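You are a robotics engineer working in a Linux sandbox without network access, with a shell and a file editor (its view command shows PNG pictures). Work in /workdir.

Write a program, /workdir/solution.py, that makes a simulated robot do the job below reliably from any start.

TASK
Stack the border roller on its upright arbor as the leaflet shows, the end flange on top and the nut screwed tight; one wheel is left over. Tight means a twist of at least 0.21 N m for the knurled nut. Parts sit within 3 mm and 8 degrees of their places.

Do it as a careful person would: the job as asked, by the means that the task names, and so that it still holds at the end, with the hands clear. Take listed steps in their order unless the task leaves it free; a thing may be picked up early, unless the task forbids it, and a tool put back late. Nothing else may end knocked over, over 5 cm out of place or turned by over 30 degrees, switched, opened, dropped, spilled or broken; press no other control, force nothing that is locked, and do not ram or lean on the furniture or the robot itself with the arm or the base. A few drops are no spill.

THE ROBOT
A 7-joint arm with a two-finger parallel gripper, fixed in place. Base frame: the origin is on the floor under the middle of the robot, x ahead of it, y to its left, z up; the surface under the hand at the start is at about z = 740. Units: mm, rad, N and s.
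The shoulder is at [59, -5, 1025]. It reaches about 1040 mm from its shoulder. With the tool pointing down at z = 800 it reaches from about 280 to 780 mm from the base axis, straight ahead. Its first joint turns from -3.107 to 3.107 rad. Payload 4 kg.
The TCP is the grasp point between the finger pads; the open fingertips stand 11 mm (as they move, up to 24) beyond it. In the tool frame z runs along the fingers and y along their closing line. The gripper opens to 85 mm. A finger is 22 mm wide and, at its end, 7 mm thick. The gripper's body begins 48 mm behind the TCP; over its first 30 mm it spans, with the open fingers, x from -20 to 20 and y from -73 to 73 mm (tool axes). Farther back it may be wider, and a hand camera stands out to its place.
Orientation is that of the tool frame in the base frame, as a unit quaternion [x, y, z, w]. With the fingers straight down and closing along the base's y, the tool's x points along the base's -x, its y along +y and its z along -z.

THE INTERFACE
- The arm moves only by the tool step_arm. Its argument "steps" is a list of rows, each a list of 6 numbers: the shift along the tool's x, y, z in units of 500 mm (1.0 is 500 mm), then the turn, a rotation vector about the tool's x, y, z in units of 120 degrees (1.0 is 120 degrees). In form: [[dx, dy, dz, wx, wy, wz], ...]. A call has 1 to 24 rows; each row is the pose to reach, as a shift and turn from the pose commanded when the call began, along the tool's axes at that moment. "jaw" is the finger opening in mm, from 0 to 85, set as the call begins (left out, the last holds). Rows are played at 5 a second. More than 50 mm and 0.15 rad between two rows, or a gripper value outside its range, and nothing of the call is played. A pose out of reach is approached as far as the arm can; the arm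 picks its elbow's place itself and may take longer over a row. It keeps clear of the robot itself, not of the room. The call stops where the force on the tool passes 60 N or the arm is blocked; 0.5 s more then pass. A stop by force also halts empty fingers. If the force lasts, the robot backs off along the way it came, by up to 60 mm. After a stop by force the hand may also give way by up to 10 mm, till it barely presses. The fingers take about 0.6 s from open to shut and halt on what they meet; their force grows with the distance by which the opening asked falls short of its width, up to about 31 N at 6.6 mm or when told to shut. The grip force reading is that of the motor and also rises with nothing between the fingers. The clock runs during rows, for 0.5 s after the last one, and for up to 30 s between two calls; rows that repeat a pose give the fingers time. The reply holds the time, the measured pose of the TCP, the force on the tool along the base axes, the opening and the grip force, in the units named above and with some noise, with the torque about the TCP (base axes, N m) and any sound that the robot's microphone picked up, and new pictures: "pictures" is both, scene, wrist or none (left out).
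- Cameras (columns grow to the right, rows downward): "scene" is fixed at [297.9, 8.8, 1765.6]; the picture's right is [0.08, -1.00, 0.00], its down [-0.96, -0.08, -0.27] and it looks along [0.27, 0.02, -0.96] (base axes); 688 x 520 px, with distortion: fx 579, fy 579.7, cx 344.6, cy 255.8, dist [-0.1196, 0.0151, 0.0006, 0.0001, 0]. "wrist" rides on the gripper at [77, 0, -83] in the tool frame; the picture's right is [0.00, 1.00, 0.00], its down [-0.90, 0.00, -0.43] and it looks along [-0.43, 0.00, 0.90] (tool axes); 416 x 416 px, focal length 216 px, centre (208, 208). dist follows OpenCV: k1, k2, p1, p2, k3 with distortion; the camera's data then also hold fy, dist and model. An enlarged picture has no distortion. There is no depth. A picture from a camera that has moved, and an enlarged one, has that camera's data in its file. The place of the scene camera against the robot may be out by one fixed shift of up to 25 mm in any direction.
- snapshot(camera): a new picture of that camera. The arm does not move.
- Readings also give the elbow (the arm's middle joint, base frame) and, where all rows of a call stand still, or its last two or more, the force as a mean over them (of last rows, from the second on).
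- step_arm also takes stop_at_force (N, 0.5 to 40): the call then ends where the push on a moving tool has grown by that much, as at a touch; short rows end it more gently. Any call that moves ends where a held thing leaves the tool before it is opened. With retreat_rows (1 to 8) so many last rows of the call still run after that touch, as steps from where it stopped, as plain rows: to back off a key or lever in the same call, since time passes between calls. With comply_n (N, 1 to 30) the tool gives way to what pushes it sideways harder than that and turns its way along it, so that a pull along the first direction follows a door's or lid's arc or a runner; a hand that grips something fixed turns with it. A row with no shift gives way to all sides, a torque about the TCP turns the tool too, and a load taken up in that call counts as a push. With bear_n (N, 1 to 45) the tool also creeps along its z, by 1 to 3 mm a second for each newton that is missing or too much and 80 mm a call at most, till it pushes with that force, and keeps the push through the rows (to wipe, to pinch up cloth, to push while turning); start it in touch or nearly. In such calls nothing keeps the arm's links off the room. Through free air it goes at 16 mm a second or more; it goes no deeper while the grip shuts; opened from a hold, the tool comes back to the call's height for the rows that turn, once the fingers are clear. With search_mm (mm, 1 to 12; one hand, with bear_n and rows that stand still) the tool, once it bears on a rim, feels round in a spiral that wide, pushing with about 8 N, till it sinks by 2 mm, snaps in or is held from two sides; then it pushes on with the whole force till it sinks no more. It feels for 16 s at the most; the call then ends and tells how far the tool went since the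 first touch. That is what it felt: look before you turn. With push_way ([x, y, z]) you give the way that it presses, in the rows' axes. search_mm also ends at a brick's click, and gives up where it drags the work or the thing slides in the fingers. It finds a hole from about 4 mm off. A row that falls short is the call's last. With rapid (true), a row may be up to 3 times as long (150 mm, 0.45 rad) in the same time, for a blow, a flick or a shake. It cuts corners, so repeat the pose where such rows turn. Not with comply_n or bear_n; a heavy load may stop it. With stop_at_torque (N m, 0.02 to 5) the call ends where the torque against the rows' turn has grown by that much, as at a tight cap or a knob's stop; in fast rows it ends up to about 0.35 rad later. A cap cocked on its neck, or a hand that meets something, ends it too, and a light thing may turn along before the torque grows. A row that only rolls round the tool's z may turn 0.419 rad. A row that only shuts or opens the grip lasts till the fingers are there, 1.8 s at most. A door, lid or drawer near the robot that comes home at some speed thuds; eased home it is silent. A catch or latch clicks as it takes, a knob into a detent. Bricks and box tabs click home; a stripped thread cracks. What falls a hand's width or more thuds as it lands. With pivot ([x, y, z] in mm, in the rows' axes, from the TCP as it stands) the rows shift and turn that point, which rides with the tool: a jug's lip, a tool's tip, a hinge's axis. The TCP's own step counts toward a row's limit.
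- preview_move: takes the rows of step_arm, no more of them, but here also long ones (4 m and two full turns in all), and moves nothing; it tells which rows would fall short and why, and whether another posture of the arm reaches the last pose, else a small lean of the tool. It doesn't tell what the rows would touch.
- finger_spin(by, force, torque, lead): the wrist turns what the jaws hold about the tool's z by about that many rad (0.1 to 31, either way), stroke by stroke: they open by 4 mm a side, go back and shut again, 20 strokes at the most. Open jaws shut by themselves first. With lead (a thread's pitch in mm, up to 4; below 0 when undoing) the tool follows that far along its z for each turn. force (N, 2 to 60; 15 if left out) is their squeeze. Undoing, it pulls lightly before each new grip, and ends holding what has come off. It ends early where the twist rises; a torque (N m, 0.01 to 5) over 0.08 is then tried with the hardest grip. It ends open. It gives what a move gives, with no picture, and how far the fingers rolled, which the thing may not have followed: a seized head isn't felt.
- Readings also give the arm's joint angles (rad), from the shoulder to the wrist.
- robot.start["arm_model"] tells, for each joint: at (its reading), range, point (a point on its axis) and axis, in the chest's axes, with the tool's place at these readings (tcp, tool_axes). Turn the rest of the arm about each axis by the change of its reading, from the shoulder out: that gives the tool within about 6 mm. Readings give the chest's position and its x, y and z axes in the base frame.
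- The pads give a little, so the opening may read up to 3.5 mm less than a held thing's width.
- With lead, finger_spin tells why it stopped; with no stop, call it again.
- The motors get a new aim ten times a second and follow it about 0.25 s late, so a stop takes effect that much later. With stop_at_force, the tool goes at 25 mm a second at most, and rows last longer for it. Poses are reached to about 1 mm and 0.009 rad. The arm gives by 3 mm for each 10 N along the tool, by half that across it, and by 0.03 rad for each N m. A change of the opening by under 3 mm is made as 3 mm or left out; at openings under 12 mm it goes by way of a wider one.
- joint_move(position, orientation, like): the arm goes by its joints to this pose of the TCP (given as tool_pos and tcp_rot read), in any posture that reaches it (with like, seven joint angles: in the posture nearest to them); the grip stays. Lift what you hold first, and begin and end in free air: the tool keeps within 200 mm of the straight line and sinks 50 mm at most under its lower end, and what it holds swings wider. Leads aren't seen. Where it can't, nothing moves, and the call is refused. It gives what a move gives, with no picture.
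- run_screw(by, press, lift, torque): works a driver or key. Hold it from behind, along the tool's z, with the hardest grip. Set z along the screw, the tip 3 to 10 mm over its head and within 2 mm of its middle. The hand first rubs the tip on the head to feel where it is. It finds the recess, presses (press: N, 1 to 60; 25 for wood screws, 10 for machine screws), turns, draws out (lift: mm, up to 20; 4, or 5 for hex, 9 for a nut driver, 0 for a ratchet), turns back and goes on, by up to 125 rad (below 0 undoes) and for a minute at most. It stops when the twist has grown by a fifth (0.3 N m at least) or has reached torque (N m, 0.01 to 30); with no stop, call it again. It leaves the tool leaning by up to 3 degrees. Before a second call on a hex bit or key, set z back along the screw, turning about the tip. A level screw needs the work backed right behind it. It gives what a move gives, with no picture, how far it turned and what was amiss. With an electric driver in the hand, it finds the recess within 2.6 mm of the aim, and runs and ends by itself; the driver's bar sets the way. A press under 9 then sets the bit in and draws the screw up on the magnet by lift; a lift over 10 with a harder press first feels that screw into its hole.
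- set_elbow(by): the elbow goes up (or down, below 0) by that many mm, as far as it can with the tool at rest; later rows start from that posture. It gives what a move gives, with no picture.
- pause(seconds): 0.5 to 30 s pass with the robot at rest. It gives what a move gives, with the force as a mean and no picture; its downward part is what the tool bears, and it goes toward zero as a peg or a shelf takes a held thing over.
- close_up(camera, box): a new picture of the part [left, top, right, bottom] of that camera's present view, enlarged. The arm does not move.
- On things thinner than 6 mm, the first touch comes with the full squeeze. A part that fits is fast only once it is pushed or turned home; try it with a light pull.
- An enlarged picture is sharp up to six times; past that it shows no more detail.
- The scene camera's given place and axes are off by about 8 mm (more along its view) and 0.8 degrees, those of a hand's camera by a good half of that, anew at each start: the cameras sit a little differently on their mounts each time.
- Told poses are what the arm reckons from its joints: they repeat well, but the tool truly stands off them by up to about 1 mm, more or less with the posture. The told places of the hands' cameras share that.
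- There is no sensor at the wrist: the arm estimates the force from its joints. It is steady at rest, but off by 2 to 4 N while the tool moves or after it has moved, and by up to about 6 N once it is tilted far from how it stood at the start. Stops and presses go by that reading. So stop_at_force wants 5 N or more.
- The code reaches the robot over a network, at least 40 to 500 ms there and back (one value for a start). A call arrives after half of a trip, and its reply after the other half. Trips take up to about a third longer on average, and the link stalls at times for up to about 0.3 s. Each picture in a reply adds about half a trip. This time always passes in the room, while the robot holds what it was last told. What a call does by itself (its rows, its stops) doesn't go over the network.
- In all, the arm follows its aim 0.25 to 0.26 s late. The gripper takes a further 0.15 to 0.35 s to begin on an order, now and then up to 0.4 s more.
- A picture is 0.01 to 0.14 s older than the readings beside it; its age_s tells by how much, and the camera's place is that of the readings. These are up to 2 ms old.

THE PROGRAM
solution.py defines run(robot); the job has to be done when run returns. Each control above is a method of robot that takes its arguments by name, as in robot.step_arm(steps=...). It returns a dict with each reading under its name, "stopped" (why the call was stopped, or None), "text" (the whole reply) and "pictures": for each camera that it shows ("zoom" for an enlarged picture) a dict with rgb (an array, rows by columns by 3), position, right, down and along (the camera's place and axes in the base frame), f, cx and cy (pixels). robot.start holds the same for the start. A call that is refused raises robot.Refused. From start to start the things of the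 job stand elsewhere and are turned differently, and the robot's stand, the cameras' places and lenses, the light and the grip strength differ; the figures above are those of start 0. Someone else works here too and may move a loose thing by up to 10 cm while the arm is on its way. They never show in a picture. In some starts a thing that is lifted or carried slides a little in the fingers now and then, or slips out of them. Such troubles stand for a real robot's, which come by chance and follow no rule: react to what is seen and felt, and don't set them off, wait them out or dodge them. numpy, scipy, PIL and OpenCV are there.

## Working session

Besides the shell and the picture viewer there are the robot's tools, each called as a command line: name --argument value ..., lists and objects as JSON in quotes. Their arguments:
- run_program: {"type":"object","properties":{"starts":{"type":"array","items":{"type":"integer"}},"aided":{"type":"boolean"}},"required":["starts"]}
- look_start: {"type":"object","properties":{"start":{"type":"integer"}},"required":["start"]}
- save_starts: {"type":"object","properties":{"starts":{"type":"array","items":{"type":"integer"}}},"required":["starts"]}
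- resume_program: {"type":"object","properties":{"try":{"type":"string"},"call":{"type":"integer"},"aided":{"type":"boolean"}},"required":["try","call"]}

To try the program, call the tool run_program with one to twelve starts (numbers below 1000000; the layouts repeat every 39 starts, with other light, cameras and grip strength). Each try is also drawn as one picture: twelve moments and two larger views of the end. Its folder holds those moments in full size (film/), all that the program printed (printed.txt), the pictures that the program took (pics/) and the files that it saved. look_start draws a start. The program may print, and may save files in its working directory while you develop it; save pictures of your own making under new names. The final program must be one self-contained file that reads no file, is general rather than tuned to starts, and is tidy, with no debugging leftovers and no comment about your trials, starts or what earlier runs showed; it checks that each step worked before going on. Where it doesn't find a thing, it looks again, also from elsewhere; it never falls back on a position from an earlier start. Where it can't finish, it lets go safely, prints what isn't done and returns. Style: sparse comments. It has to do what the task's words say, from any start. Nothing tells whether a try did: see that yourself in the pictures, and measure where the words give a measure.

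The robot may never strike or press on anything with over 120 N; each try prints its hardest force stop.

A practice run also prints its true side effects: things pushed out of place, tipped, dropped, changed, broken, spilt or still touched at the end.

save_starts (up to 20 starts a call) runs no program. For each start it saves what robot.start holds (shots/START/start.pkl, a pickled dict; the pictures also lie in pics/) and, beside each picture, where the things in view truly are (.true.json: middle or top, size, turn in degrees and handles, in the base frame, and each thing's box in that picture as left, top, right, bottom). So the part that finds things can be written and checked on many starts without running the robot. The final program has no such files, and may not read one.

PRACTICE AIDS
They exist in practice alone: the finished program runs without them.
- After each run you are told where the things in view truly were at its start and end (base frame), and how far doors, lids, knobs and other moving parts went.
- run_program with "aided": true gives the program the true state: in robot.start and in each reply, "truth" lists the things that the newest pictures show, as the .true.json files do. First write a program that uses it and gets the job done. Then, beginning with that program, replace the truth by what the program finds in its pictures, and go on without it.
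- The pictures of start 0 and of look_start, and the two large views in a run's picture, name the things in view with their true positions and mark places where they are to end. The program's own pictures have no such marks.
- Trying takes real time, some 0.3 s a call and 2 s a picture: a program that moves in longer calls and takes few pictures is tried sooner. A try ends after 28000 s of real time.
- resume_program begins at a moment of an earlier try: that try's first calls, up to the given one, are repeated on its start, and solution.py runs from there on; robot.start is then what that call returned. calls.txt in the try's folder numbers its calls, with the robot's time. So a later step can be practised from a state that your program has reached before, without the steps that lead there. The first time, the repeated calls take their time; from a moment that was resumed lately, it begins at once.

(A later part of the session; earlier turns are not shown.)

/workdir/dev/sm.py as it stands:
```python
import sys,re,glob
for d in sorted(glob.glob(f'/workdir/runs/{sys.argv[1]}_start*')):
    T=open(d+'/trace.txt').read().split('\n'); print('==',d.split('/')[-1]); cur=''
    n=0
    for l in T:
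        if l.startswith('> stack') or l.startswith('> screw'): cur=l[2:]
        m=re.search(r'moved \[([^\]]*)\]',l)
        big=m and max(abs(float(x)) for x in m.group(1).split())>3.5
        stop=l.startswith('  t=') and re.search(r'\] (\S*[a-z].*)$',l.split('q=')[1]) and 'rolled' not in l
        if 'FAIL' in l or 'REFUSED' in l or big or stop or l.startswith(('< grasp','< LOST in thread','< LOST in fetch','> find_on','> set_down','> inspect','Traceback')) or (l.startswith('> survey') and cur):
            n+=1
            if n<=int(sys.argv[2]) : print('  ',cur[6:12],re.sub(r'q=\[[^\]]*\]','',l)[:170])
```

run_program --starts '[1,6]' --aided true

```text
start 1: the program ran to its end; ended at 1673 s after 704 calls; force stops 0; side effects: none; picture: runs/021_start1/film.png
truly, at the start (base frame, mm): stripe wheel middle [443.0, -39.0, 746.0], turned 101.0 degrees; zigzag wheel middle [686.0, 268.0, 751.0], turned -12.0 degrees; spacer wheel middle [629.0, -153.0, 746.0], turned -115.0 degrees; diamond wheel middle [536.0, 169.0, 755.0], turned 44.0 degrees; spacer wheel middle [639.0, 357.0, 746.0], turned 95.0 degrees; zigzag wheel middle [522.0, -209.0, 751.0], turned -51.0 degrees; stripe wheel middle [720.0, 106.0, 746.0], turned 122.0 degrees; end flange middle [508.0, -315.0, 745.0], turned 45.0 degrees; knurled nut middle [759.0, -34.0, 747.0], turned 7.0 degrees
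truly, at the end (base frame, mm): stripe wheel middle [600.0, 50.0, 786.0], turned 90.0 degrees; zigzag wheel middle [600.0, 50.0, 804.0], turned 0.0 degrees; diamond wheel middle [600.0, 50.0, 842.0], turned 89.0 degrees; zigzag wheel middle [600.0, 50.0, 879.0], turned -2.0 degrees; stripe wheel middle [600.0, 50.0, 896.0], turned 87.0 degrees; end flange middle [600.0, 50.0, 908.0], turned 48.0 degrees; knurled nut middle [600.0, 50.0, 920.0], turned -179.0 degrees; dot wheel middle [560.0, 275.0, 751.0], turned -85.0 degrees; leaflet middle [921.0, 57.0, 873.0], turned -87.0 degrees

start 6: the program ran to its end; ended at 2026 s after 757 calls; force stops 0; side effects: none; picture: runs/021_start6/film.png
truly, at the start (base frame, mm): stripe wheel middle [653.0, -175.0, 746.0], turned 115.0 degrees; zigzag wheel middle [755.0, 236.0, 751.0], turned -62.0 degrees; spacer wheel middle [781.0, -311.0, 746.0], turned 34.0 degrees; diamond wheel middle [639.0, 68.0, 755.0], turned 174.0 degrees; spacer wheel middle [485.0, 177.0, 746.0], turned 164.0 degrees; zigzag wheel middle [463.0, -158.0, 751.0], turned 51.0 degrees; stripe wheel middle [747.0, 65.0, 746.0], turned 157.0 degrees; end flange middle [649.0, -417.0, 745.0], turned 105.0 degrees; knurled nut middle [649.0, -290.0, 747.0], turned -167.0 degrees
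truly, at the end (base frame, mm): stripe wheel middle [700.0, -50.0, 896.0], turned 88.0 degrees; zigzag wheel middle [700.0, -51.0, 804.0], turned -90.0 degrees; diamond wheel middle [700.0, -50.0, 842.0], turned 180.0 degrees; zigzag wheel middle [700.0, -50.0, 879.0], turned -2.0 degrees; stripe wheel middle [700.0, -50.0, 786.0], turned -89.0 degrees; end flange middle [700.0, -51.0, 908.0], turned 132.0 degrees; knurled nut middle [700.0, -50.0, 920.0], turned 157.0 degrees; leaflet middle [990.0, -125.0, 873.0], turned -71.0 degrees; dot wheel middle [660.0, 175.0, 751.0], turned -85.0 degrees
```

```bash
cd /workdir; ls runs | tail -8; wc -l src/*.py; python dev/sm.py 021 20
```

```text
018_start8
019_start2
019_start3
020_start1
020_start5
020_start6
021_start1
021_start6
   67 src/a_head.py
  103 src/b_view.py
   90 src/c_arbor.py
  217 src/d_parts.py
   65 src/d_poses.py
   59 src/d_sheet.py
  190 src/e_arm.py
  106 src/f_bench.py
  427 src/g_job.py
 1324 total
== 021_start1
    > set_down
    > inspect  
    > inspect  
    > inspect  
    > inspect  
    > inspect  
    > inspect  
   spacer < grasp False
   spacer > survey
   spacer > inspect  
   spacer > inspect  
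   spacer > inspect  
   spacer   fit#165 FAIL knurle [566.7  146.27 763.8 ] yaw 20.0 tilt 90.1 moved [-0.01  0.24 -0.45] [1.   0.46 0.78]
   spacer > inspect  
   spacer   fit#170 FAIL spacer [528.45 149.63 761.78] yaw -12.7 tilt 76.3 moved [ 0.45 -0.19 -2.9 ] [1.   0.44 0.31]
   spacer > inspect  
   spacer   t=1163.3 [592.2  48.8 918.8] w=41.7 F=[ 1.8 -2.9  1.1]  stopped in row 3: the force on the tool changed by as much as was asked; the commanded pose now lies on the row'
   knurle < grasp False
   knurle > survey
   knurle > inspect  
== 021_start6
      t=212.7 [709.8 -59.5 926.9] w=78.5 F=[-9.   2.1  1.1]  the arm was blocked (hand on something outside); the commanded pose is now the measured one stops so far=1
      REFUSED
    < grasp False
      fit#41 FAIL knurle [ 649.94 -289.15  755.  ] yaw 0.0 tilt 0.2 moved [0.9  1.19 0.  ] [1.  0.5 1. ]
    < grasp False
      t=245.8 [ 646.  -176.3  807.8] w=44.9 F=[-0.8 -0.8 -1.5]  stopped in row 2: the held thing left the tool; the commanded pose is now the measured one stops so far=1 stop
    > inspect  
    > inspect  
    > inspect  
      fit#79 OK stripe [ 654.36 -169.7   753.83] yaw 26.6 tilt 88.4 moved [ 3.29 -6.16 -7.13] [1.   0.61 0.72]
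    > inspect  
    > inspect  
    > inspect  
    > inspect  
    > inspect  
    > inspect  
   stripe   fit#112 FAIL stripe [ 657.75 -184.06  746.15] yaw 22.8 tilt 92.6 moved [-2.47 -2.76 -7.31] [1.   0.4  0.17]
   stripe < grasp False
   stripe > survey
   stripe > inspect  
```

```bash
cd /workdir; cat src/a_head.py src/b_view.py src/c_arbor.py
```

```text
"""Stack the border roller on its arbor, add the end flange and screw the nut tight."""
from collections import namedtuple
from contextlib import suppress
from functools import lru_cache
from itertools import product

import cv2
import numpy as np
from scipy import ndimage
from scipy.optimize import least_squares
from scipy.spatial import Delaunay
from scipy.spatial.transform import Rotation as Rot

TABLE = 740.0
UP = np.array([0.0, 0.0, 1.0])

# The arbor; heights are above the table.
PLATE_HALF = np.array([39.0, 64.0])
PLATE_TOP = 8.0
WASHERS = np.array([[27.0, 52.0], [-27.0, 52.0], [-27.0, -52.0], [27.0, -52.0]])
WASHER_RADIUS, WASHER_TOP, BOLT_TOP = 10.0, 9.5, 16.0
COLLAR_RADIUS, COLLAR_TOP = 23.0, 40.0
BAR_HALF, BAR_RADIUS, BAR_TOP = 8.0, 11.4, 164.0
STUD_RADIUS, STUD_TOP = 3.0, 189.3
THREAD_TOP, PITCH = 181.0, 1.25

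CAMERA_AT = np.array([77.0, 0.0, -83.0])
CAMERA_AXES = Rot.from_matrix(np.array([[0, 1, 0], [-0.9021, 0, -0.4315], [-0.4315, 0, 0.9021]]).T)


class Trouble(Exception):
    """The job cannot go on."""


class Lost(Exception):
    """The part is no longer held as it should be."""


def unit(angle):
    angle = np.asarray(angle, float)
    return np.stack([np.cos(angle), np.sin(angle), np.zeros_like(angle)], -1)


def unit_length(vectors):
    return vectors / np.linalg.norm(vectors, axis=-1, keepdims=True)


def bearing(vector):
    return np.arctan2(vector[1], vector[0])


def spin(angle):
    return Rot.from_rotvec(UP * angle)


def wrap(angle, period=2 * np.pi):
    return (angle + period / 2) % period - period / 2


def at(xy, z):
    xy = np.asarray(xy, float)[..., :2]
    return np.concatenate([xy, np.broadcast_to(z, xy.shape[:-1])[..., None]], -1)


def circle(count):
    return unit((np.arange(count) + 0.5) * 2 * np.pi / count)


class View:
    """A picture with its camera; mount is the camera's shift and turn from its told pose."""

    def __init__(self, picture, mount=None, chain=None, white=None):
        self.rgb = np.array(picture["rgb"], np.float32)
        self.told_at = np.array(picture["position"], float)
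        self.told_axes = Rot.from_matrix(np.array([picture[k] for k in ("right", "down", "along")]).T)
        self.focal = np.array([picture["f"], picture.get("fy", picture["f"])], float)
        self.centre = np.array([picture["cx"], picture["cy"]], float) - 0.5
        self.dist = picture.get("dist")
        self.chain = chain
        self.white = table_colour(self.rgb) if white is None else white
        self.set_mount(np.zeros(6) if mount is None else mount)

    def set_mount(self, mount):
        self.origin = self.told_at + self.told_axes.apply(mount[:3])
        self.axes = (self.told_axes * Rot.from_rotvec(mount[3:])).as_matrix()

    def project(self, points):
        local = (points - self.origin) @ self.axes
        xy = local[..., :2] / np.maximum(local[..., 2:], 1e-3)
        if self.dist is not None:
            k1, k2, p1, p2, k3 = self.dist
            x, y = xy[..., 0], xy[..., 1]
            r2 = x * x + y * y
            gain = np.where(r2 < 2, 1 + k1 * r2 + k2 * r2 ** 2 + k3 * r2 ** 3, 1)
            xy = np.stack([x * gain + 2 * p1 * x * y + p2 * (r2 + 2 * x * x),
                           y * gain + p1 * (r2 + 2 * y * y) + 2 * p2 * x * y], -1)
        return xy * self.focal + self.centre

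    def sample(self, points, image=None):
        """The image's values at these points of the room, NaN outside the picture."""
        image = self.rgb if image is None else image
        pixels = np.clip(self.project(points), -1e4, 1e4).astype(np.float32)
        flat = pixels.reshape(-1, 2)
        grid = np.resize(flat, (len(flat) // 1024 + 1, 1024, 2))
        values = cv2.remap(image, grid, None, cv2.INTER_LINEAR, borderValue=(np.nan,) * 4)
        return values.reshape(-1, *image.shape[2:])[:len(flat)].reshape(pixels.shape[:-1] + image.shape[2:])

    def blank(self, points):
        """Take what lies within these points' outline out of the picture."""
        hull = cv2.convexHull(np.int32(np.clip(self.project(points), -1e4, 1e4)))
        self.rgb[cv2.fillConvexPoly(np.zeros(self.rgb.shape[:2], np.uint8), hull, 1) > 0] = np.nan

    def mm_per_pixel(self, point):
        return (point - self.origin) @ self.axes[:, 2] / self.focal[0]


def table_colour(rgb):
    pixels = rgb[::4, ::4].reshape(-1, 3)
    top = pixels.max(1)
    plain = (top > 0.6 * np.percentile(top, 90)) & (pixels.min(1) > 0.68 * top)
    return np.median(pixels[plain] if plain.any() else pixels, 0) + 1


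def tones(rgb, white):
    """Lightness, redness and yellowness against a white, on a log scale."""
    r, g, b = np.moveaxis(np.log((rgb + 12) / (white + 12)), -1, 0)
    return np.stack([(r + g + b) / 3, r - g, (r + g) / 2 - b], -1).astype(np.float32)


def ground(low, high, step, z):
    x, y = np.meshgrid(np.arange(low[0], high[0], step), np.arange(low[1], high[1], step), indexing="ij")
    return at(np.stack([x, y], -1), z)


def peaks(score, size, floor):
    best = (score == ndimage.maximum_filter(score, size)) & (score > floor)
    return sorted(zip(*np.nonzero(best)), key=lambda ij: -score[ij])


def plate_paint(tone):
    dark = np.clip((-tone[..., 0] - 0.3) / 0.3, 0, 1)
    green = np.clip((-tone[..., 1] - 0.04) / 0.1, 0, 1)
    return np.nan_to_num(dark * green)


def find_plates(view):
    """Likely places of the arbor's plate, as (score, x, y, yaw), the best first."""
    step = 2.5
    points = ground((0, -900), (1050, 900), step, TABLE + PLATE_TOP)
    paint = plate_paint(tones(view.sample(points), view.white))
    patch = ground((-90, -90), (91, 91), step, 0).reshape(-1, 3)
    yaws = np.radians(np.arange(0, 180, 5))
    scores = []
    for yaw in yaws:
        local = np.abs(spin(-yaw).apply(patch)[:, :2])
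        outside = (local - PLATE_HALF).max(1)
        washer = np.linalg.norm(local - WASHERS[0], axis=1)
        green = (outside < -1) & (washer > WASHER_RADIUS + 1) & (np.linalg.norm(local, axis=1) > 30)
        rim = (outside > 3) & (outside < 14)
        bright = washer < WASHER_RADIUS - 2
        kernel = green / green.sum() - rim / rim.sum() - 0.5 * bright / bright.sum()
        scores.append(cv2.filter2D(paint, -1, kernel.reshape(73, 73).astype(np.float32)))
    best, which = np.max(scores, 0), np.argmax(scores, 0)
    found = []
    for ij in peaks(best, 31, 0.25)[:3]:
        x, y = points[ij][:2]
        ahead = bearing((x, y))
        found.append((best[ij], x, y, ahead + wrap(yaws[which[ij]] - ahead, np.pi)))
    return found


def edge_offsets(view, points, normals, reach, image):
    """Along each normal: where the image falls most steeply, and how steeply."""
    step = view.mm_per_pixel(points.mean(0)) / 2
    along = np.arange(-np.ceil(reach / step) - 2, np.ceil(reach / step) + 3) * step
    values = view.sample(points[:, None] + along[:, None] * normals[:, None], image)
    fall = np.nan_to_num(values[:, :-4] - values[:, 4:])
    best = fall.argmax(1)
    strength = fall.max(1)
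    near = np.abs(np.arange(fall.shape[1]) - best[:, None]) <= 4
    weight = np.clip(fall - 0.6 * strength[:, None], 0, None) * near + 1e-9
    return weight @ along[2:-2] / weight.sum(1), strength


def find_discs(view, centres, radius, span):
    """Bright level discs that stand off these centres by one common shift; NaN for those not seen."""
    grey = cv2.GaussianBlur(np.log(view.rgb.mean(2) + 30), (0, 0), 1.0)
    ring, step = circle(32), radius / 12
    shifts = ground((-span, -span), (span, span), step, 0).reshape(-1, 1, 1, 3)
    inner, outer = (view.sample(shifts + centres[:, None] + ring * (radius + d), grey) for d in (-step, step))
    score = np.tanh(np.nan_to_num(inner - outer) / 0.15).mean((1, 2))
    found = centres + shifts[score.argmax()].ravel()
    ring = circle(64)
    design = np.c_[ring[:, :2], np.ones(len(ring))]
    for centre in found:
        for reach in (radius / 5, radius / 8):
            offset, strength = edge_offsets(view, centre + ring * radius, ring, reach, grey)
            weight = np.clip(strength / max(np.percentile(strength, 70), 0.04), 0, 1)
            fit = least_squares(lambda x: weight * (design @ x - offset), np.zeros(3),
                                loss="cauchy", f_scale=radius / 60)
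            centre[:2] += fit.x[:2]
        agree = (np.abs(design @ fit.x - offset) < radius / 30) & (weight > 0.25)
        if agree.mean() < 0.65 or abs(fit.x[2]) > radius / 8:
            centre[:] = np.nan
    return found


class Arbor:
    """The arbor's foot and yaw, fitted together with the hand camera's mount and the joints' offsets."""

    def __init__(self, x, y, yaw):
        self.foot, self.yaw = np.array([x, y, TABLE]), yaw
        self.mount, self.offsets = np.zeros(6), np.zeros(7)
        self.sightings = []

    def as_told(self, points, chain):
        """Where the arm, with its joints' points and axes in chain, reckons these true points to be."""
        joints, axes = chain
        return points - self.offsets @ np.cross(axes, points[..., None, :] - joints)

    def marks(self, chain):
        """The four washers and the stud's top."""
        marks = np.vstack([at(WASHERS, WASHER_TOP), UP * STUD_TOP])
        return self.as_told(self.foot + spin(self.yaw).apply(marks), chain)

    def blank_out(self, view, above):
        """Take the bar and the stud out of the view, as far as they stand above this z."""
        low, ceiling = above - self.foot[2], view.origin[2] - self.foot[2] - 25
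        for ring, high in ((circle(4) * (BAR_RADIUS + 0.7), BAR_TOP + 2), (circle(12) * 4.7, STUD_TOP)):
            if low < min(high, ceiling):
                points = np.vstack([at(ring, low), at(ring, min(high, ceiling))])
                view.blank(self.as_told(self.foot + spin(self.yaw).apply(points), view.chain))

    def sight(self, view, which, radius, span):
        view.set_mount(self.mount)
        found = find_discs(view, self.marks(view.chain)[which], radius, span)
        seen = ~np.isnan(found[:, 0])
        if seen.any():
            self.sightings.append((view, np.array(which)[seen], view.project(found[seen])))
        return seen.sum()

    def misfits(self):
        """How far each sighting lies from its mark, in mm."""
        misfits = []
        for view, which, pixels in self.sightings:
            view.set_mount(self.mount)
            marks = self.marks(view.chain)[which]
            misfits.append((view.project(marks) - pixels) * view.mm_per_pixel(marks)[:, None])
        return np.concatenate(misfits).ravel()

    def fit(self):
        spread = np.r_[5, 5, 10, [0.01] * 3, [0.002] * 7]

        def residuals(x):
            self.foot, self.yaw, self.mount, self.offsets = x[:3], x[3], x[4:10], x[10:]
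            return np.r_[self.misfits() / 0.3, (x[2] - TABLE) / 2, x[4:] / spread]

        start = np.r_[self.foot, self.yaw, self.mount, self.offsets]
        residuals(least_squares(residuals, start, x_scale="jac", loss="soft_l1", f_scale=2).x)
        return self.mount
```

```bash
cd /workdir; cat src/d_parts.py src/d_poses.py src/d_sheet.py
```

```text
# Redness and yellowness of the paints.
PAINTS = dict(grey=(0, 0), wood=(0.17, 0.34), blue=(-0.25, -0.7), red=(0.85, 0.5), gold=(0.18, 0.92), green=(-0.38, 0.19))
SQUARE_HALF = 8.37
GRID = 2.0

# bands: (inner radius, outer radius, paint) on the top face; circles: its edges; bore: None for a square hole.
Kind = namedtuple("Kind", "name radius height bands circles bore")


def wheel(name, height, paint):
    return Kind(name, 28, height, ((12.5, 17, "wood"), (19.5, 24, paint)), (18.25, 24.95), None)


STRIPE = wheel("stripe wheel", 13, "blue")
ZIGZAG = wheel("zigzag wheel", 22, "red")
DIAMOND = wheel("diamond wheel", 30, "gold")
DOT = wheel("dot wheel", 22, "green")
SPACER = Kind("spacer wheel", 21, 12, ((12, 19, "wood"), (24, 28, "grey")), (20.95,), None)
FLANGE = Kind("end flange", 24, 10, ((8, 14, "grey"), (14, 21, "grey")), (24.05,), 4.25)
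NUT = Kind("knurled nut", 16, 15, ((6, 13, "gold"), (20, 24, "grey")), (15.1,), 4.25)
WHEELS = STRIPE, ZIGZAG, DIAMOND, DOT, SPACER
KINDS = WHEELS + (FLANGE, NUT)


class Part(namedtuple("Part", "kind top rot")):
    """A part with the middle of its top face and its axes."""

    @classmethod
    def lying(cls, kind, place, rot):
        """The part flat on the table, turned about as rot says."""
        return cls(kind, at(place, TABLE + kind.height), spin(bearing(rot.apply([1, 0, 0]))))

    @property
    def axis(self):
        return self.rot.apply(UP)

    @property
    def tilt(self):
        return np.arccos(np.clip(self.axis[2], -1, 1))

    @property
    def middle(self):
        return self.top - self.axis * self.kind.height / 2

    @property
    def bottom(self):
        return self.top - self.axis * self.kind.height

    @property
    def flat(self):
        return self.tilt < 0.1 and abs(self.bottom[2] - TABLE) < 3

    def flipped(self):
        return Part(self.kind, self.bottom, self.rot * Rot.from_euler("x", np.pi))

    def gap(self, point):
        return np.linalg.norm((self.middle - point)[:2])

    def distance(self, points):
        x, y, z = self.rot.inv().apply(points - self.middle).T
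        return np.maximum(np.hypot(x, y) - self.kind.radius, np.abs(z) - self.kind.height / 2)

    def moved(self, old, new):
        """The part after riding along from one pose to another."""
        turn = new[1] * old[1].inv()
        return Part(self.kind, new[0] + turn.apply(self.top - old[0]), turn * self.rot)

    def ring(self, radius, count=12):
        return self.top + self.rot.apply(circle(count)) * radius


def forgiving(residuals):
    """Residuals whose squares grow only slowly for outliers."""
    return np.sign(residuals) * np.sqrt(4 * np.log1p(residuals ** 2 / 4))


def paint_of(tone):
    return np.linalg.norm(tone[..., None, 1:] - np.array(list(PAINTS.values()), np.float32), axis=-1).argmin(-1)


def outline(kind):
    """Points on the top face's edges with normals that lead off the face, and which of them are the hole's."""
    ring = circle(48)
    if kind.bore:
        hole, inward = circle(24) * kind.bore, -circle(24)
    else:
        sides = np.repeat(unit(np.arange(4) * np.pi / 2), 9, 0)
        hole, inward = sides * SQUARE_HALF + np.cross(UP, sides) * np.tile(np.linspace(-6, 6, 9), 4)[:, None], -sides
    points = np.vstack([ring * radius for radius in kind.circles] + [hole])
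    normals = np.vstack([ring] * len(kind.circles) + [inward])
    return points, normals, np.arange(len(points)) >= len(points) - len(hole)


def first_edges(view, tone, points, normals, reach, step):
    """Along each normal: the first clear change of colour, and how strong it is."""
    along = np.arange(-np.ceil(reach / step) - 2, np.ceil(reach / step) + 3) * step
    values = view.sample(points[:, None] + along[:, None] * normals[:, None], tone)
    change = np.nan_to_num(np.linalg.norm(values[:, 4:] - values[:, :-4], axis=-1))
    crest = (change == ndimage.maximum_filter1d(change, 3, axis=1)) & (change >= 0.4 * change.max(1, keepdims=True))
    best = crest.argmax(1)
    strength = change[np.arange(len(best)), best]
    near = np.abs(np.arange(change.shape[1]) - best[:, None]) <= 2
    weight = np.clip(change - 0.6 * strength[:, None], 0, None) * near + 1e-9
    return points + (weight @ along[2:-2] / weight.sum(1))[:, None] * normals, strength


def rough_face(view, tone, part, span, step):
    """The part shifted by up to span, and turned, to where its edges stand out best."""
    points, normals, hole = outline(part.kind)

    def score(tops, rot, which):
        where, across = tops[:, None] + rot.apply(points[which]), rot.apply(normals[which]) * step
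        change = np.linalg.norm(view.sample(where + across, tone) - view.sample(where - across, tone), axis=-1)
        return np.tanh(np.nan_to_num(change) / 0.3).mean(1)

    across, along = (np.arange(-(reach // size), reach // size + 1) * size for reach, size in zip(span, (step, 2 * step)))
    tops = part.top + part.rot.apply(np.stack(np.meshgrid(across, across, along), -1).reshape(-1, 3))
    top = tops[score(tops, part.rot, ~hole | bool(part.kind.bore)).argmax()]
    if part.kind.bore:
        return part._replace(top=top)
    rots = [part.rot * spin(turn) for turn in np.radians(np.arange(-45, 45, 5))]
    return Part(part.kind, top, max(rots, key=lambda rot: score(top[None], rot, hole)[0]))


def paint_share(view, part):
    """How much of the face shows its paint or glares, on the ring where that is least."""
    shares = []
    for *radii, paint in part.kind.bands:
        for radius in radii:
            colours = view.sample(part.ring(radius, 36))
            glare = colours[:, 0] > (view.white[0] + 250) / 2
            right = glare | (paint_of(tones(colours, view.white)) == list(PAINTS).index(paint))
            shown = ~np.isnan(colours[:, 0])
            if radius < part.kind.radius and shown.any():
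                shares.append(right[shown].mean())
    return min(shares, default=0)


def fit_face(view, part, span, sway):
    """The part fitted to its edges, or None; span is the search across and along its axis, sway how far it may tip."""
    pixel = max(view.mm_per_pixel(part.top), 0.25)
    sigma = 0.7 * pixel / view.mm_per_pixel(part.top)
    tone = cv2.GaussianBlur(tones(view.rgb, view.white), (0, 0), sigma) * np.float32([1, 1.5, 1.5])
    points, normals, hole = outline(part.kind)
    start = rough_face(view, tone, part, span, max(1.0, pixel))
    spread = np.r_[span[0], span[0], span[1], sway, sway, 1e-3 if part.kind.bore else 1]
    grain = 0.06 + pixel / 4

    def placed(x):
        return Part(part.kind, start.top + start.rot.apply(x[:3] * spread[:3]), start.rot * Rot.from_rotvec(x[3:] * spread[3:]))

    def misfit(x):
        _, top, rot = placed(x)
        normal = rot.apply(UP)
        met = view.origin + rays * ((top - view.origin) @ normal / (rays @ normal))[:, None]
        return ((rot.inv().apply(met - top) - points) * normals).sum(1)

    x = np.zeros(6)
    for reach in (2.2, 1.4, 0.8):
        _, top, rot = placed(x)
        edges, strength = first_edges(view, tone, top + rot.apply(points), rot.apply(normals), reach + pixel, pixel / 2)
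        rays, weight = edges - view.origin, np.clip(strength / 0.15, 0, 1)
        x = least_squares(lambda x: np.r_[forgiving(weight * misfit(x) / grain), x], x, x_scale="jac").x
    shown = ~hole & ~np.isnan(view.sample(edges, tone)[:, 0])
    agree = (np.abs(misfit(x)) < 0.3 + 2 * grain) & (weight > 0.3) & shown
    part = placed(x)
    view.debug = shown[~hole].mean(), agree.sum() / max(shown.sum(), 1), paint_share(view, part), edges, misfit(x), agree, part
    return part if agree.sum() > max(0.5 * shown.sum(), 14) and paint_share(view, part) > 0.3 else None


def ground_in(view, height):
    """A grid of points at this height above the table that covers the view."""
    drop = view.origin[2] - TABLE
    middle = view.origin - view.axes[:, 2] * drop / view.axes[2, 2]
    half = drop * min(1.3, 1.6 * max(view.rgb.shape) / 2 / view.focal[0])
    return ground(middle - half, middle + half, GRID, TABLE + height)


def mean_between(image, inner, outer):
    """At each point of such a grid, the mean over a ring around it."""
    radii = np.hypot(*np.meshgrid(*[np.arange(-15, 16) * GRID] * 2))
    band = ((radii >= inner) & (radii <= outer)).astype(np.float32)
    return cv2.filter2D(image, -1, band / band.sum())


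def find_parts(view):
    """The parts that lie flat on the table in this view, with their scores."""
    tone = tones(view.rgb, view.white)
    paint = paint_of(tone)
    found = []
    for kind in KINDS:
        points = ground_in(view, kind.height)
        layers = [tone[..., 0]] + [paint == list(PAINTS).index(name) for _, _, name in kind.bands]
        layers = view.sample(points, np.float32(np.dstack(layers)))
        whole = mean_between(np.float32(np.isnan(layers[..., 0])), 0, 29) < 1e-3
        light, *painted = np.moveaxis(np.nan_to_num(layers), -1, 0)
        face = mean_between(light, *kind.bands[0][:2])
        hole = face - mean_between(light, 0, 2.5 if kind.bore else 6)
        shares = [mean_between(layer, *band[:2]) for layer, band in zip(painted, kind.bands)]
        score = whole * np.prod(shares, 0) * np.tanh(hole / 0.4)
        if kind is FLANGE:  # as grey as the table, but even, and with a shadow around it
            spread = mean_between(light ** 2, 8, 21) - mean_between(light, 8, 21) ** 2
            shadow = mean_between(light, 16, 21) - mean_between(light, 25, 29)
            score *= (spread < 0.06 ** 2) * (face > -0.6) * np.clip(shadow / 0.05 - 1, 0, 1)
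        found += [(score[ij], Part(kind, points[ij], spin(0))) for ij in peaks(score, 21, 0.45)]
    return [(score, rough_face(view, tone, part, (0, 0), 1.5)) for score, part in distinct(found)]


def distinct(found):
    """Of scored parts that overlap, the best."""
    kept = []
    for score, part in sorted(found, key=lambda item: -item[0]):
        if all(part.gap(other.top) > 30 for _, other in kept):
            kept.append((score, part))
    return kept


def pose_scores(sights, kind, middles, axes, step):
    """For many poses at once: how well the face that is turned to each camera shows its edges and paints."""
    first = unit_length(np.cross(axes, [0.6, 0.8, 0.01]))
    ring = circle(12)[:, :2] @ np.stack([first, np.cross(axes, first)], 1)
    bands = [((inner + outer) / 2, paint) for inner, outer, paint in kind.bands if outer < kind.radius]
    total, weights = 0, 0.5
    for view, tone, paints in sights:
        slant = np.sum(unit_length(view.origin - middles) * axes, 1)
        tops = (middles + np.sign(slant)[:, None] * axes * kind.height / 2)[:, None]

        def edge(inner, outer):
            change = np.linalg.norm(view.sample(tops + ring * inner, tone) - view.sample(tops + ring * outer, tone), axis=-1)
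            return np.tanh(np.nan_to_num(change) / 0.25).mean(1)

        hole = kind.bore or SQUARE_HALF + 1
        edges = np.mean([edge(radius - step, radius + step) for radius in kind.circles] + [edge(hole - 3, hole + 3)], 0)
        painted = np.prod([np.nan_to_num(view.sample(tops + ring * radius, paints[paint])).mean(1) for radius, paint in bands], 0)
        even = 1 - edge(kind.bands[0][0] + 1, kind.bands[0][1] - 1)
        weight = np.clip(3 * np.abs(slant) - 0.6, 0, 1)
        total, weights = total + weight * edges * even * (0.2 + painted), weights + weight
    return total / weights


def find_pose(views, kind, spot):
    """A part of this kind near the spot, lying any way up, or None."""
    sights = []
    for view in views:
        tone = cv2.GaussianBlur(tones(view.rgb, view.white), (0, 0), 0.5 / view.mm_per_pixel(spot))
        paint = paint_of(tone)
        sights.append((view, tone, {name: np.float32(paint == index) for index, name in enumerate(PAINTS)}))
    random = np.random.default_rng(0)
    count = 80000
    axes = unit_length(random.normal(size=(count, 3)))
    resting = kind.radius * np.hypot(axes[:, 0], axes[:, 1]) + kind.height / 2 * np.abs(axes[:, 2])
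    middles = at(spot[:2] + random.uniform(-34, 34, (count, 2)), TABLE + resting + 32 * random.uniform(size=count) ** 4)
    best = np.argsort(-pose_scores(sights, kind, middles, axes, 2.5))[:60]
    middles, axes = middles[best], axes[best]
    for size in (3, 2.5, 2, 1.5, 1, 0.7, 0.5):
        jolts = random.normal(size=(2, len(middles), 60, 3)) * size * (np.arange(60) > 0)[:, None]
        middles, axes = middles[:, None] + jolts[0], unit_length(axes[:, None] + jolts[1] / kind.radius)
        scores = pose_scores(sights, kind, middles.reshape(-1, 3), axes.reshape(-1, 3), max(size * 0.8, 1)).reshape(-1, 60)
        best = np.arange(len(scores)), scores.argmax(1)
        middles, axes = middles[best], axes[best]
    best = scores.max(1).argmax()
    middle, axis = middles[best], axes[best]
    view = max(views, key=lambda view: abs(unit_length(view.origin - middle) @ axis))
    axis = axis * np.sign((view.origin - middle) @ axis)
    guess = Part(kind, middle + axis * kind.height / 2, Rot.align_vectors(axis, UP)[0])
    find_pose.debug = scores.max(), guess, view
    part = fit_face(view, guess, (1, 1), 0.01) if scores.max() > 0.4 else None
    return part if part is None or part.axis[2] > 0 else part.flipped()


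def find_blots(view):
    """Places where something small stands out from the table, with their strengths."""
    points = ground_in(view, 20)
    tone = view.sample(points, tones(view.rgb, view.white))
    whole = mean_between(np.float32(np.isnan(tone[..., 0])), 0, 29) < 1e-3
    tone = np.nan_to_num(tone)
    around = np.stack([ndimage.median_filter(layer[::4, ::4], 15) for layer in np.moveaxis(tone, -1, 0)], -1)
    mark = np.tanh(np.linalg.norm(tone - cv2.resize(around, tone.shape[1::-1]), axis=-1) / 0.5)
    score = whole * mean_between(mark * (1 - plate_paint(tone)), 0, 18)
    return [(score[ij], points[ij]) for ij in peaks(score, 21, 0.15)]


class Leaflet:
    """The leaflet, by the middle of its lower edge and the way that it leans."""
    LEAN, HALF_WIDTH, HEIGHT, DEPTH = np.radians(30), 212, 268, 200
    STEPS = np.array([(u, v) for v in (239, 149, 57) for u in (-150, -50, 50, 150)], float)

    def __init__(self, x, y, yaw):
        self.foot, self.yaw = np.array([x, y, TABLE]), yaw

    def on_sheet(self, uv):
        rising = unit(self.yaw) * np.sin(self.LEAN) + UP * np.cos(self.LEAN)
        return self.foot + uv[..., :1] * unit(self.yaw - np.pi / 2) + uv[..., 1:] * rising

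    def distance(self, points):
        behind, aside, high = spin(-self.yaw).apply(points - self.foot).T
        before = high * np.sin(self.LEAN) - behind * np.cos(self.LEAN)
        return np.max([before, np.abs(aside) - self.HALF_WIDTH, high - self.HEIGHT, behind - self.DEPTH], 0)

    @classmethod
    def find(cls, view, arbor):
        """Match the grid of drawings and the green panel; None if they are not in view."""
        tone = tones(view.rgb, view.white)
        ink = np.clip((np.hypot(tone[..., 1], tone[..., 2]) - tone[..., 0] - 0.3) / 0.3, 0, 1)
        marks = cv2.GaussianBlur(np.float32(np.dstack([ink, plate_paint(tone), ink])), (0, 0), 1.5)
        drawn = (cls.STEPS[:8, None] + [[-14, 0], [0, 4], [0, -4], [14, 0]]).reshape(-1, 2)
        paper = (cls.STEPS[:11, None] + [[-34, 0], [34, 0]]).reshape(-1, 2)
        panel = np.array([151, 51]) + np.array([[-36, 0], [36, 0], [-27, 9], [27, 9], [-27, -9], [27, -9], [0, 25], [0, -25]])

        def score(feet, yaw):
            seen = [np.nan_to_num(view.sample(at(feet, 0)[:, None] + cls(0, 0, yaw).on_sheet(uv), marks))
                    for uv in (drawn, paper, panel)]
            return (2 * seen[0][..., 0].mean(1) - 2 * seen[1][..., 0].mean(1) + seen[2][..., 1].mean(1)) / 3

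        best = np.r_[arbor.foot[:2] + 250 * unit(arbor.yaw)[:2], arbor.yaw]
        for span, step, turn in ((240, 10, 0.1), (15, 2, 0.02)):
            feet = ground(best[:2] - span, best[:2] + span, step, 0).reshape(-1, 3)
            yaws = best[2] + np.arange(-7, 8) * turn
            scores = np.array([score(feet, yaw) for yaw in yaws])
            which, where = np.unravel_index(scores.argmax(), scores.shape)
            best = np.r_[feet[where, :2], yaws[which]]
        view.debug = scores.max()
        return cls(*best) if scores.max() > 0.55 else None

    def cell(self, step):
        return self.on_sheet(self.STEPS[step] + [[-45, -30], [45, -30], [45, 30], [-45, 30]])

    def read(self, view, step):
        """The wheel that this step adds: the one drawn in full colour in the middle of its cell."""
        patch = ground((-22, -12), (23, 13), 1.0, 0).reshape(-1, 3)[:, :2]
        blank = ground((-1, -15), (2, 16), 2.0, 0).reshape(-1, 3)[:, :2] * [36, 1]
        paper = np.median(view.sample(self.on_sheet(self.STEPS[step] + blank)), 0)
        paint = paint_of(tones(view.sample(self.on_sheet(self.STEPS[step] + patch)), paper))
        share = dict(zip(PAINTS, np.bincount(paint, minlength=len(PAINTS)) / len(paint)))
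        view.debug = share
        kind = max((STRIPE, ZIGZAG, DIAMOND, DOT), key=lambda kind: share[kind.bands[1][2]])
        if share[kind.bands[1][2]] > 0.1:
            return kind
        return SPACER if share["wood"] > 0.2 else None
```

```bash
cd /workdir; cat src/e_arm.py src/f_bench.py
```

```text
WRIST_BACK = 309.0


def lean(azimuth, tilt):
    """The tool with its camera towards azimuth and its fingers leaning that way by tilt."""
    return spin(azimuth) * Rot.from_euler("y", -tilt) * Rot.from_euler("x", np.pi)


def facing(rot):
    """The tool's azimuth, as lean takes it."""
    return bearing(rot.apply([0, 1, 0])) + np.pi / 2


def finger_tip(opening):
    """How far the fingertips stand beyond the TCP."""
    return np.sqrt(57.15 ** 2 - (opening / 2 - 6) ** 2) - 33


@lru_cache
def hand_shape(opening):
    """Points all over the hand, in the tool frame."""
    half, tip = opening / 2, finger_tip(opening)
    boxes = [((-11, half, tip - 7), (11, half + 7, tip)), ((-11, half, tip - 36), (11, half + 14, tip - 7)),
             ((-18, half - 5, tip - 70), (18, half + 32, tip - 36)), ((-20, 0, -100), (20, 75, -48)),
             ((-53, 0, -124), (-30, 17, -87)), ((64, 0, -120), (100, 22, -85)), ((33, 0, -168), (78, 46, -140))]
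    points = []
    for low, high in boxes:
        edges = [np.linspace(a, b, int((b - a) // 9) + 2) for a, b in zip(low, high)]
        points.append(np.stack(np.meshgrid(*edges), -1).reshape(-1, 3))
    points += [circle(16) * (40 if z > -200 else 50) + UP * z for z in range(-105, -360, -18)]
    return np.vstack(points + [side * [1, -1, 1] for side in points[:len(boxes)]])


class Kinematics:
    UNEASE = np.array([0, 0, 1, 0, 0.15, 0, 0.15])

    def __init__(self, start):
        model = start["arm_model"]
        chest, origin = np.array(start["chest axes"]).T, np.array(start["chest position"])
        self.rest = np.array(model["at"])
        self.low, self.high = (np.array(model["range"]) + [0.08, -0.08]).T
        self.points = np.array(model["point"]) @ chest.T + origin
        self.axes = np.array(model["axis"]) @ chest.T
        self.axes /= np.linalg.norm(self.axes, axis=1, keepdims=True)
        self.tcp = chest @ model["tcp"] + origin
        self.tool = Rot.from_matrix(chest @ np.array(model["tool_axes"]).T).as_matrix()

    def forward(self, joints):
        """The TCP, the tool's axes, and each joint's point and axis."""
        turns = Rot.from_rotvec(self.axes * (joints - self.rest)[:, None]).as_matrix()
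        rot, shift, points, axes = np.eye(3), np.zeros(3), [], []
        for point, axis, turn in zip(self.points, self.axes, turns):
            points.append(rot @ point + shift)
            axes.append(rot @ axis)
            shift = shift + rot @ (point - turn @ point)
            rot = rot @ turn
        return rot @ self.tcp + shift, rot @ self.tool, np.array(points), np.array(axes)

    def solve(self, position, rot, joints):
        goal = rot.as_matrix()
        for step in range(70):
            tcp, tool, points, axes = self.forward(joints)
            error = np.r_[(position - tcp) / 300, Rot.from_matrix(goal @ tool.T).as_rotvec()]
            if step > 35 and np.abs(error).max() < 1e-3:
                return joints
            jac = np.vstack([np.cross(axes, tcp - points).T / 300, axes.T])
            inverse = jac.T @ np.linalg.inv(jac @ jac.T + 1e-3 * np.eye(6))
            ease = -0.6 * self.UNEASE * joints * (step < 35)
            change = inverse @ (error - jac @ ease) + ease
            joints = np.clip(joints + change / max(1, np.abs(change).max() / 0.4), self.low, self.high)
        return None

    def posture(self, position, rot):
        """The easiest elbow-up posture for this pose, or None."""
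        wrist = position - rot.apply([0, 0, WRIST_BACK]) - self.points[1]
        if not 265 < np.linalg.norm(wrist) < 724:
            return None
        seeds = ([0, 1, 0], [0, -1, 0], [1.5, 1, -1.5], [-1.5, 1, 1.5], [2, -1, -1], [-2, -1, 1])
        found = [self.solve(position, rot, np.array([bearing(wrist), 0.6, 0, 1.5, *seed])) for seed in seeds]
        return min((q for q in found if q is not None and abs(q[2]) < 1), key=lambda q: self.UNEASE @ q ** 2, default=None)

    def reaches(self, position, rot):
        return self.posture(position, rot) is not None

    def straight_way(self, joints, start, end):
        """Postures along the straight line between two poses, or None."""
        turn = (start[1].inv() * end[1]).as_rotvec()
        count = int(max(np.linalg.norm(end[0] - start[0]) / 20, np.linalg.norm(turn) / 0.08)) + 2
        way = []
        for share in np.linspace(0, 1, count):
            joints = self.solve(start[0] + share * (end[0] - start[0]), start[1] * Rot.from_rotvec(share * turn), joints)
            if joints is None:
                return None
            way.append(joints)
        return way

    def joint_way(self, joints, end):
        """Postures along the way that the joints take to this pose, or None if the tool would sag too far."""
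        goal = self.posture(*end)
        if goal is None:
            return None
        way = np.linspace(joints, goal, int(np.linalg.norm(goal - joints) / 0.04) + 2)
        track = [self.forward(joints)[0][2] for joints in way]
        return way if min(track) > min(track[0], track[-1], TABLE + 320) - 42 else None


class Arm:
    """The robot's controls, with poses in the base frame."""

    def __init__(self, robot):
        self.robot = robot
        self.kinematics = Kinematics(robot.start)
        self.mount, self.white = np.zeros(6), None
        self.take(robot.start)
        self.aim = self.pose

    def take(self, reply):
        self.reply = reply
        self.pose = np.array(reply["tool_pos"], float), Rot.from_quat(reply["tcp_rot"])
        self.joints = np.array(reply["joint angles"], float)
        self.chain = self.kinematics.forward(self.joints)[2:]
        self.force = np.array(reply["contact_force"], float)
        self.width = reply["width"]
        self.stopped = reply["stopped"]

    def move(self, position, rot=None, stride=40.0, **options):
        """Go straight there; False if something stopped the arm."""
        rot = self.aim[1] if rot is None else rot
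        while True:
            here, axes = self.aim
            shift, turn = axes.inv().apply(position - here), (axes.inv() * rot).as_rotvec()
            count = int(np.ceil(max(np.linalg.norm(shift) / stride, np.linalg.norm(turn) / 0.12, 1)))
            parts = np.arange(1, min(count, 24) + 1) / count
            rows = np.outer(parts, np.r_[shift / 500, turn / np.radians(120)])
            self.take(self.robot.step_arm(steps=rows.tolist(), **options))
            self.aim = here + axes.apply(shift * parts[-1]), axes * Rot.from_rotvec(turn * parts[-1])
            astray = np.linalg.norm(self.aim[0] - self.pose[0]) > 10
            if self.stopped or astray or (self.aim[1].inv() * self.pose[1]).magnitude() > 0.08:
                self.aim = self.pose
                return False
            if count <= 24:
                return True

    def grip(self, opening):
        self.take(self.robot.step_arm(steps=[[0.0] * 6], jaw=float(opening)))

    def feel_down(self):
        """Press down and feel round till the held part sinks."""
        way = self.aim[1].inv().apply(-UP).tolist()
        self.take(self.robot.step_arm(steps=[[0.0] * 6] * 2, bear_n=8, search_mm=4, push_way=way))
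        self.aim = self.pose

    def screw(self, angle, torque):
        """Spin what the fingers hold; True if the twist rose to this torque."""
        self.take(self.robot.finger_spin(by=angle, force=15, torque=torque, lead=np.sign(angle) * PITCH))
        self.aim = self.pose
        return "twist" in (self.stopped or "")

    def swing(self, way):
        """Go along this way by the joints, in pieces if it is refused as a whole; False if that fails."""
        position, tool = self.kinematics.forward(way[-1])[:2]
        rot = Rot.from_matrix(tool)
        try:
            self.take(self.robot.joint_move(position=position.tolist(), orientation=rot.as_quat().tolist(),
                                            like=way[-1].tolist()))
        except self.robot.Refused:
            half = len(way) // 2
            return half > 5 and self.swing(way[:half + 1]) and self.swing(way[half:])
        self.aim = self.pose if self.stopped else (position, rot)
        return not self.stopped

    def picture(self, box=None):
        if box is None:
            picture = self.robot.snapshot(camera="wrist")["pictures"]["wrist"]
        else:
            picture = self.robot.close_up(camera="wrist", box=box)["pictures"]["zoom"]
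        return View(picture, self.mount, self.chain, self.white)

    def close_up(self, points):
        """An enlarged wrist picture that holds these points."""
        wrist = self.robot.start["pictures"]["wrist"]
        position, rot = self.pose
        axes = (rot * CAMERA_AXES).as_matrix()
        told = dict(wrist, position=position + rot.apply(CAMERA_AT), **dict(zip(("right", "down", "along"), axes.T)))
        pixels = View(told, self.mount, white=1).project(np.reshape(points, (-1, 3)))
        size = np.array(wrist["rgb"].shape[1::-1])
        half = np.clip(np.ptp(pixels, axis=0).max() / 2, size.min() / 12, size.min() / 2)
        middle = np.clip((pixels.min(0) + pixels.max(0)) / 2, half, size - half)
        return self.picture([int(round(v)) for v in np.r_[middle - half, middle + half]])


LEANING = np.radians(50)  # lets a wheel go all the way down with the hand beside the arbor
SPARE = 16.0
Grip = namedtuple("Grip", "cost part position rot tilt")


def tool_tilt(kind):
    return 0.0 if kind is NUT else LEANING


def grip_pose(part, angle, tilt, raised=0.0):
    """The tool's pose that has the pads across the part's middle and their lowest corners just off its base."""
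    rot = part.rot * lean(angle, tilt)
    corner = unit(angle) * (12 * tilt / LEANING - 11) + UP * (raised + (4 if part.kind is NUT else 2))
    return part.bottom + part.rot.apply(corner) - rot.apply([-11, 0, finger_tip(2 * part.kind.radius)]), rot


class Bench:
    """What stands on the table, and which grips and ways stay clear of it."""

    def __init__(self, kinematics):
        self.kinematics = kinematics
        self.arbor = self.leaflet = self.area = None
        self.parts, self.failed_grips = [], []
        self.stack_top = COLLAR_TOP

    def clearance(self, points, but=None):
        """How far these points stay from everything that stands on the table."""
        if self.leaflet is None:
            return points[:, 2].min() - TABLE - Leaflet.HEIGHT
        local = spin(-self.arbor.yaw).apply(points - self.arbor.foot)
        across, out, high = np.abs(local[:, :2]), np.hypot(local[:, 0], local[:, 1]), local[:, 2]
        columns = (33, COLLAR_TOP), (29, self.stack_top), (BAR_RADIUS, BAR_TOP), (4, STUD_TOP)
        gaps = [np.maximum(out - radius, high - top) for radius, top in columns]
        gaps += [np.maximum((across - PLATE_HALF).max(1), high - PLATE_TOP), self.leaflet.distance(points),
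                 np.maximum(np.linalg.norm(across - WASHERS[0], axis=1) - WASHER_RADIUS, high - BOLT_TOP)]
        return np.min(gaps + [part.distance(points) for part in self.parts if part is not but])

    def is_clear(self, way, opening, margin):
        """Whether hand and forearm keep this margin, and twice as much above the table, in all these postures."""
        for joints in way:
            tcp, tool, points, _ = self.kinematics.forward(joints)
            forearm = np.linspace(points[3], points[5], 12)[:, None] + 50 * np.vstack([circle(8), -UP])
            body = np.vstack([hand_shape(round(opening)) @ tool.T + tcp, forearm.reshape(-1, 3)])
            if self.clearance(body) < margin or body[:, 2].min() < TABLE + 2 * margin:
                return False
        return True

    def room_at(self, spot):
        return self.clearance(at(spot, TABLE + 5)[None])

    def plan_grip(self, part, tilt):
        """The best grip on this part with the tool at this tilt from its axis, or None."""
        shape = np.vstack([hand_shape(2 * part.kind.radius + spare)[::2] for spare in (0, SPARE)])
        failed = [grip.rot for grip in self.failed_grips if part.gap(grip.part.middle) < 15]
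        sides = (part, part.flipped()) if part.tilt > 1 else (part,)
        grips = []
        for side, angle, raised in product(sides, np.radians(np.arange(0, 360, 6)), (0, 0.4 * part.kind.height)):
            position, rot = grip_pose(side, angle, tilt, raised)
            hand = position + rot.apply(shape)
            wrist = np.linalg.norm((position - rot.apply([0, 0, WRIST_BACK]) - self.kinematics.points[1])[:2])
            room = self.clearance(hand, but=part) if wrist > 275 and hand[:, 2].min() > TABLE + 1 else 0
            if room > 1.5:
                turn, skew = wrap(facing(rot) - bearing(part.top)), 0 if part.kind.bore else wrap(angle, np.pi / 2)
                cost = max(12 - room, 0) ** 2 / 25 + 0.6 * abs(turn) + 1.5 * skew ** 2 + max(350 - wrist, 0) / 60
                cost += 2 * (raised > 0) + 2.5 * (tilt != tool_tilt(part.kind))
                cost += sum(3 if (rot * other.inv()).magnitude() < 0.4 else 1 for other in failed)
                grips.append(Grip(cost, side, position, rot, tilt))
        for grip in sorted(grips, key=lambda grip: grip.cost):
            if all(self.kinematics.reaches(grip.position + UP * rise, grip.rot) for rise in (0, 200)):
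                return grip
        return None

    def best_grip(self, kind):
        """The best grip on a part of this kind, or None; one that lies askew is taken first."""
        parts = [part for part in self.parts if part.kind is kind]
        parts = [part for part in parts if not part.flat] or parts
        grips = []
        for tilt in dict.fromkeys((tool_tilt(kind), 0.0, LEANING / 2, LEANING, np.pi / 2)):
            if all(grip.cost > 2.5 for grip in grips):
                grips += filter(None, (self.plan_grip(part, tilt) for part in parts))
        return min(grips, key=lambda grip: grip.cost, default=None)

    def free_place(self, part, tilt):
        """A grip with this tilt for setting the part down where it can be taken as the arbor needs it."""
        spots = ground(self.area.min_bound, self.area.max_bound, 20, TABLE).reshape(-1, 3)
        spots = spots[self.area.find_simplex(spots[:, :2]) >= 0]
        room = np.array([self.room_at(spot) for spot in spots])
        cost = np.abs(np.linalg.norm(spots[:, :2], axis=1) - 620) + 3 * np.clip(110 - room, 0, None)
        for spot in spots[np.argsort(cost + 0.2 * np.linalg.norm(spots - part.top, axis=1))[:12]]:
            there = Part.lying(part.kind, spot, spin(0))
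            grip = self.room_at(spot) > part.kind.radius + 15 and self.plan_grip(there, tilt)
            if grip and self.plan_grip(there, tool_tilt(part.kind)):
                return grip
        return None

    def missing(self, wanted):
        kinds = [part.kind for part in self.parts]
        return [kind for kind in dict.fromkeys(wanted) if kinds.count(kind) < wanted.count(kind)]

    def on_table(self, view, point):
        """False for what only seems to lie there: drawings, and parts on the arbor."""
        sight = np.linspace(point, view.origin, 120)
        high, out = sight[:, 2] - TABLE, np.linalg.norm((sight - self.arbor.foot)[:, :2], axis=1)
        return self.leaflet.distance(sight).min() > 0 and not np.any((out < 14) & (high < STUD_TOP + 15))
```

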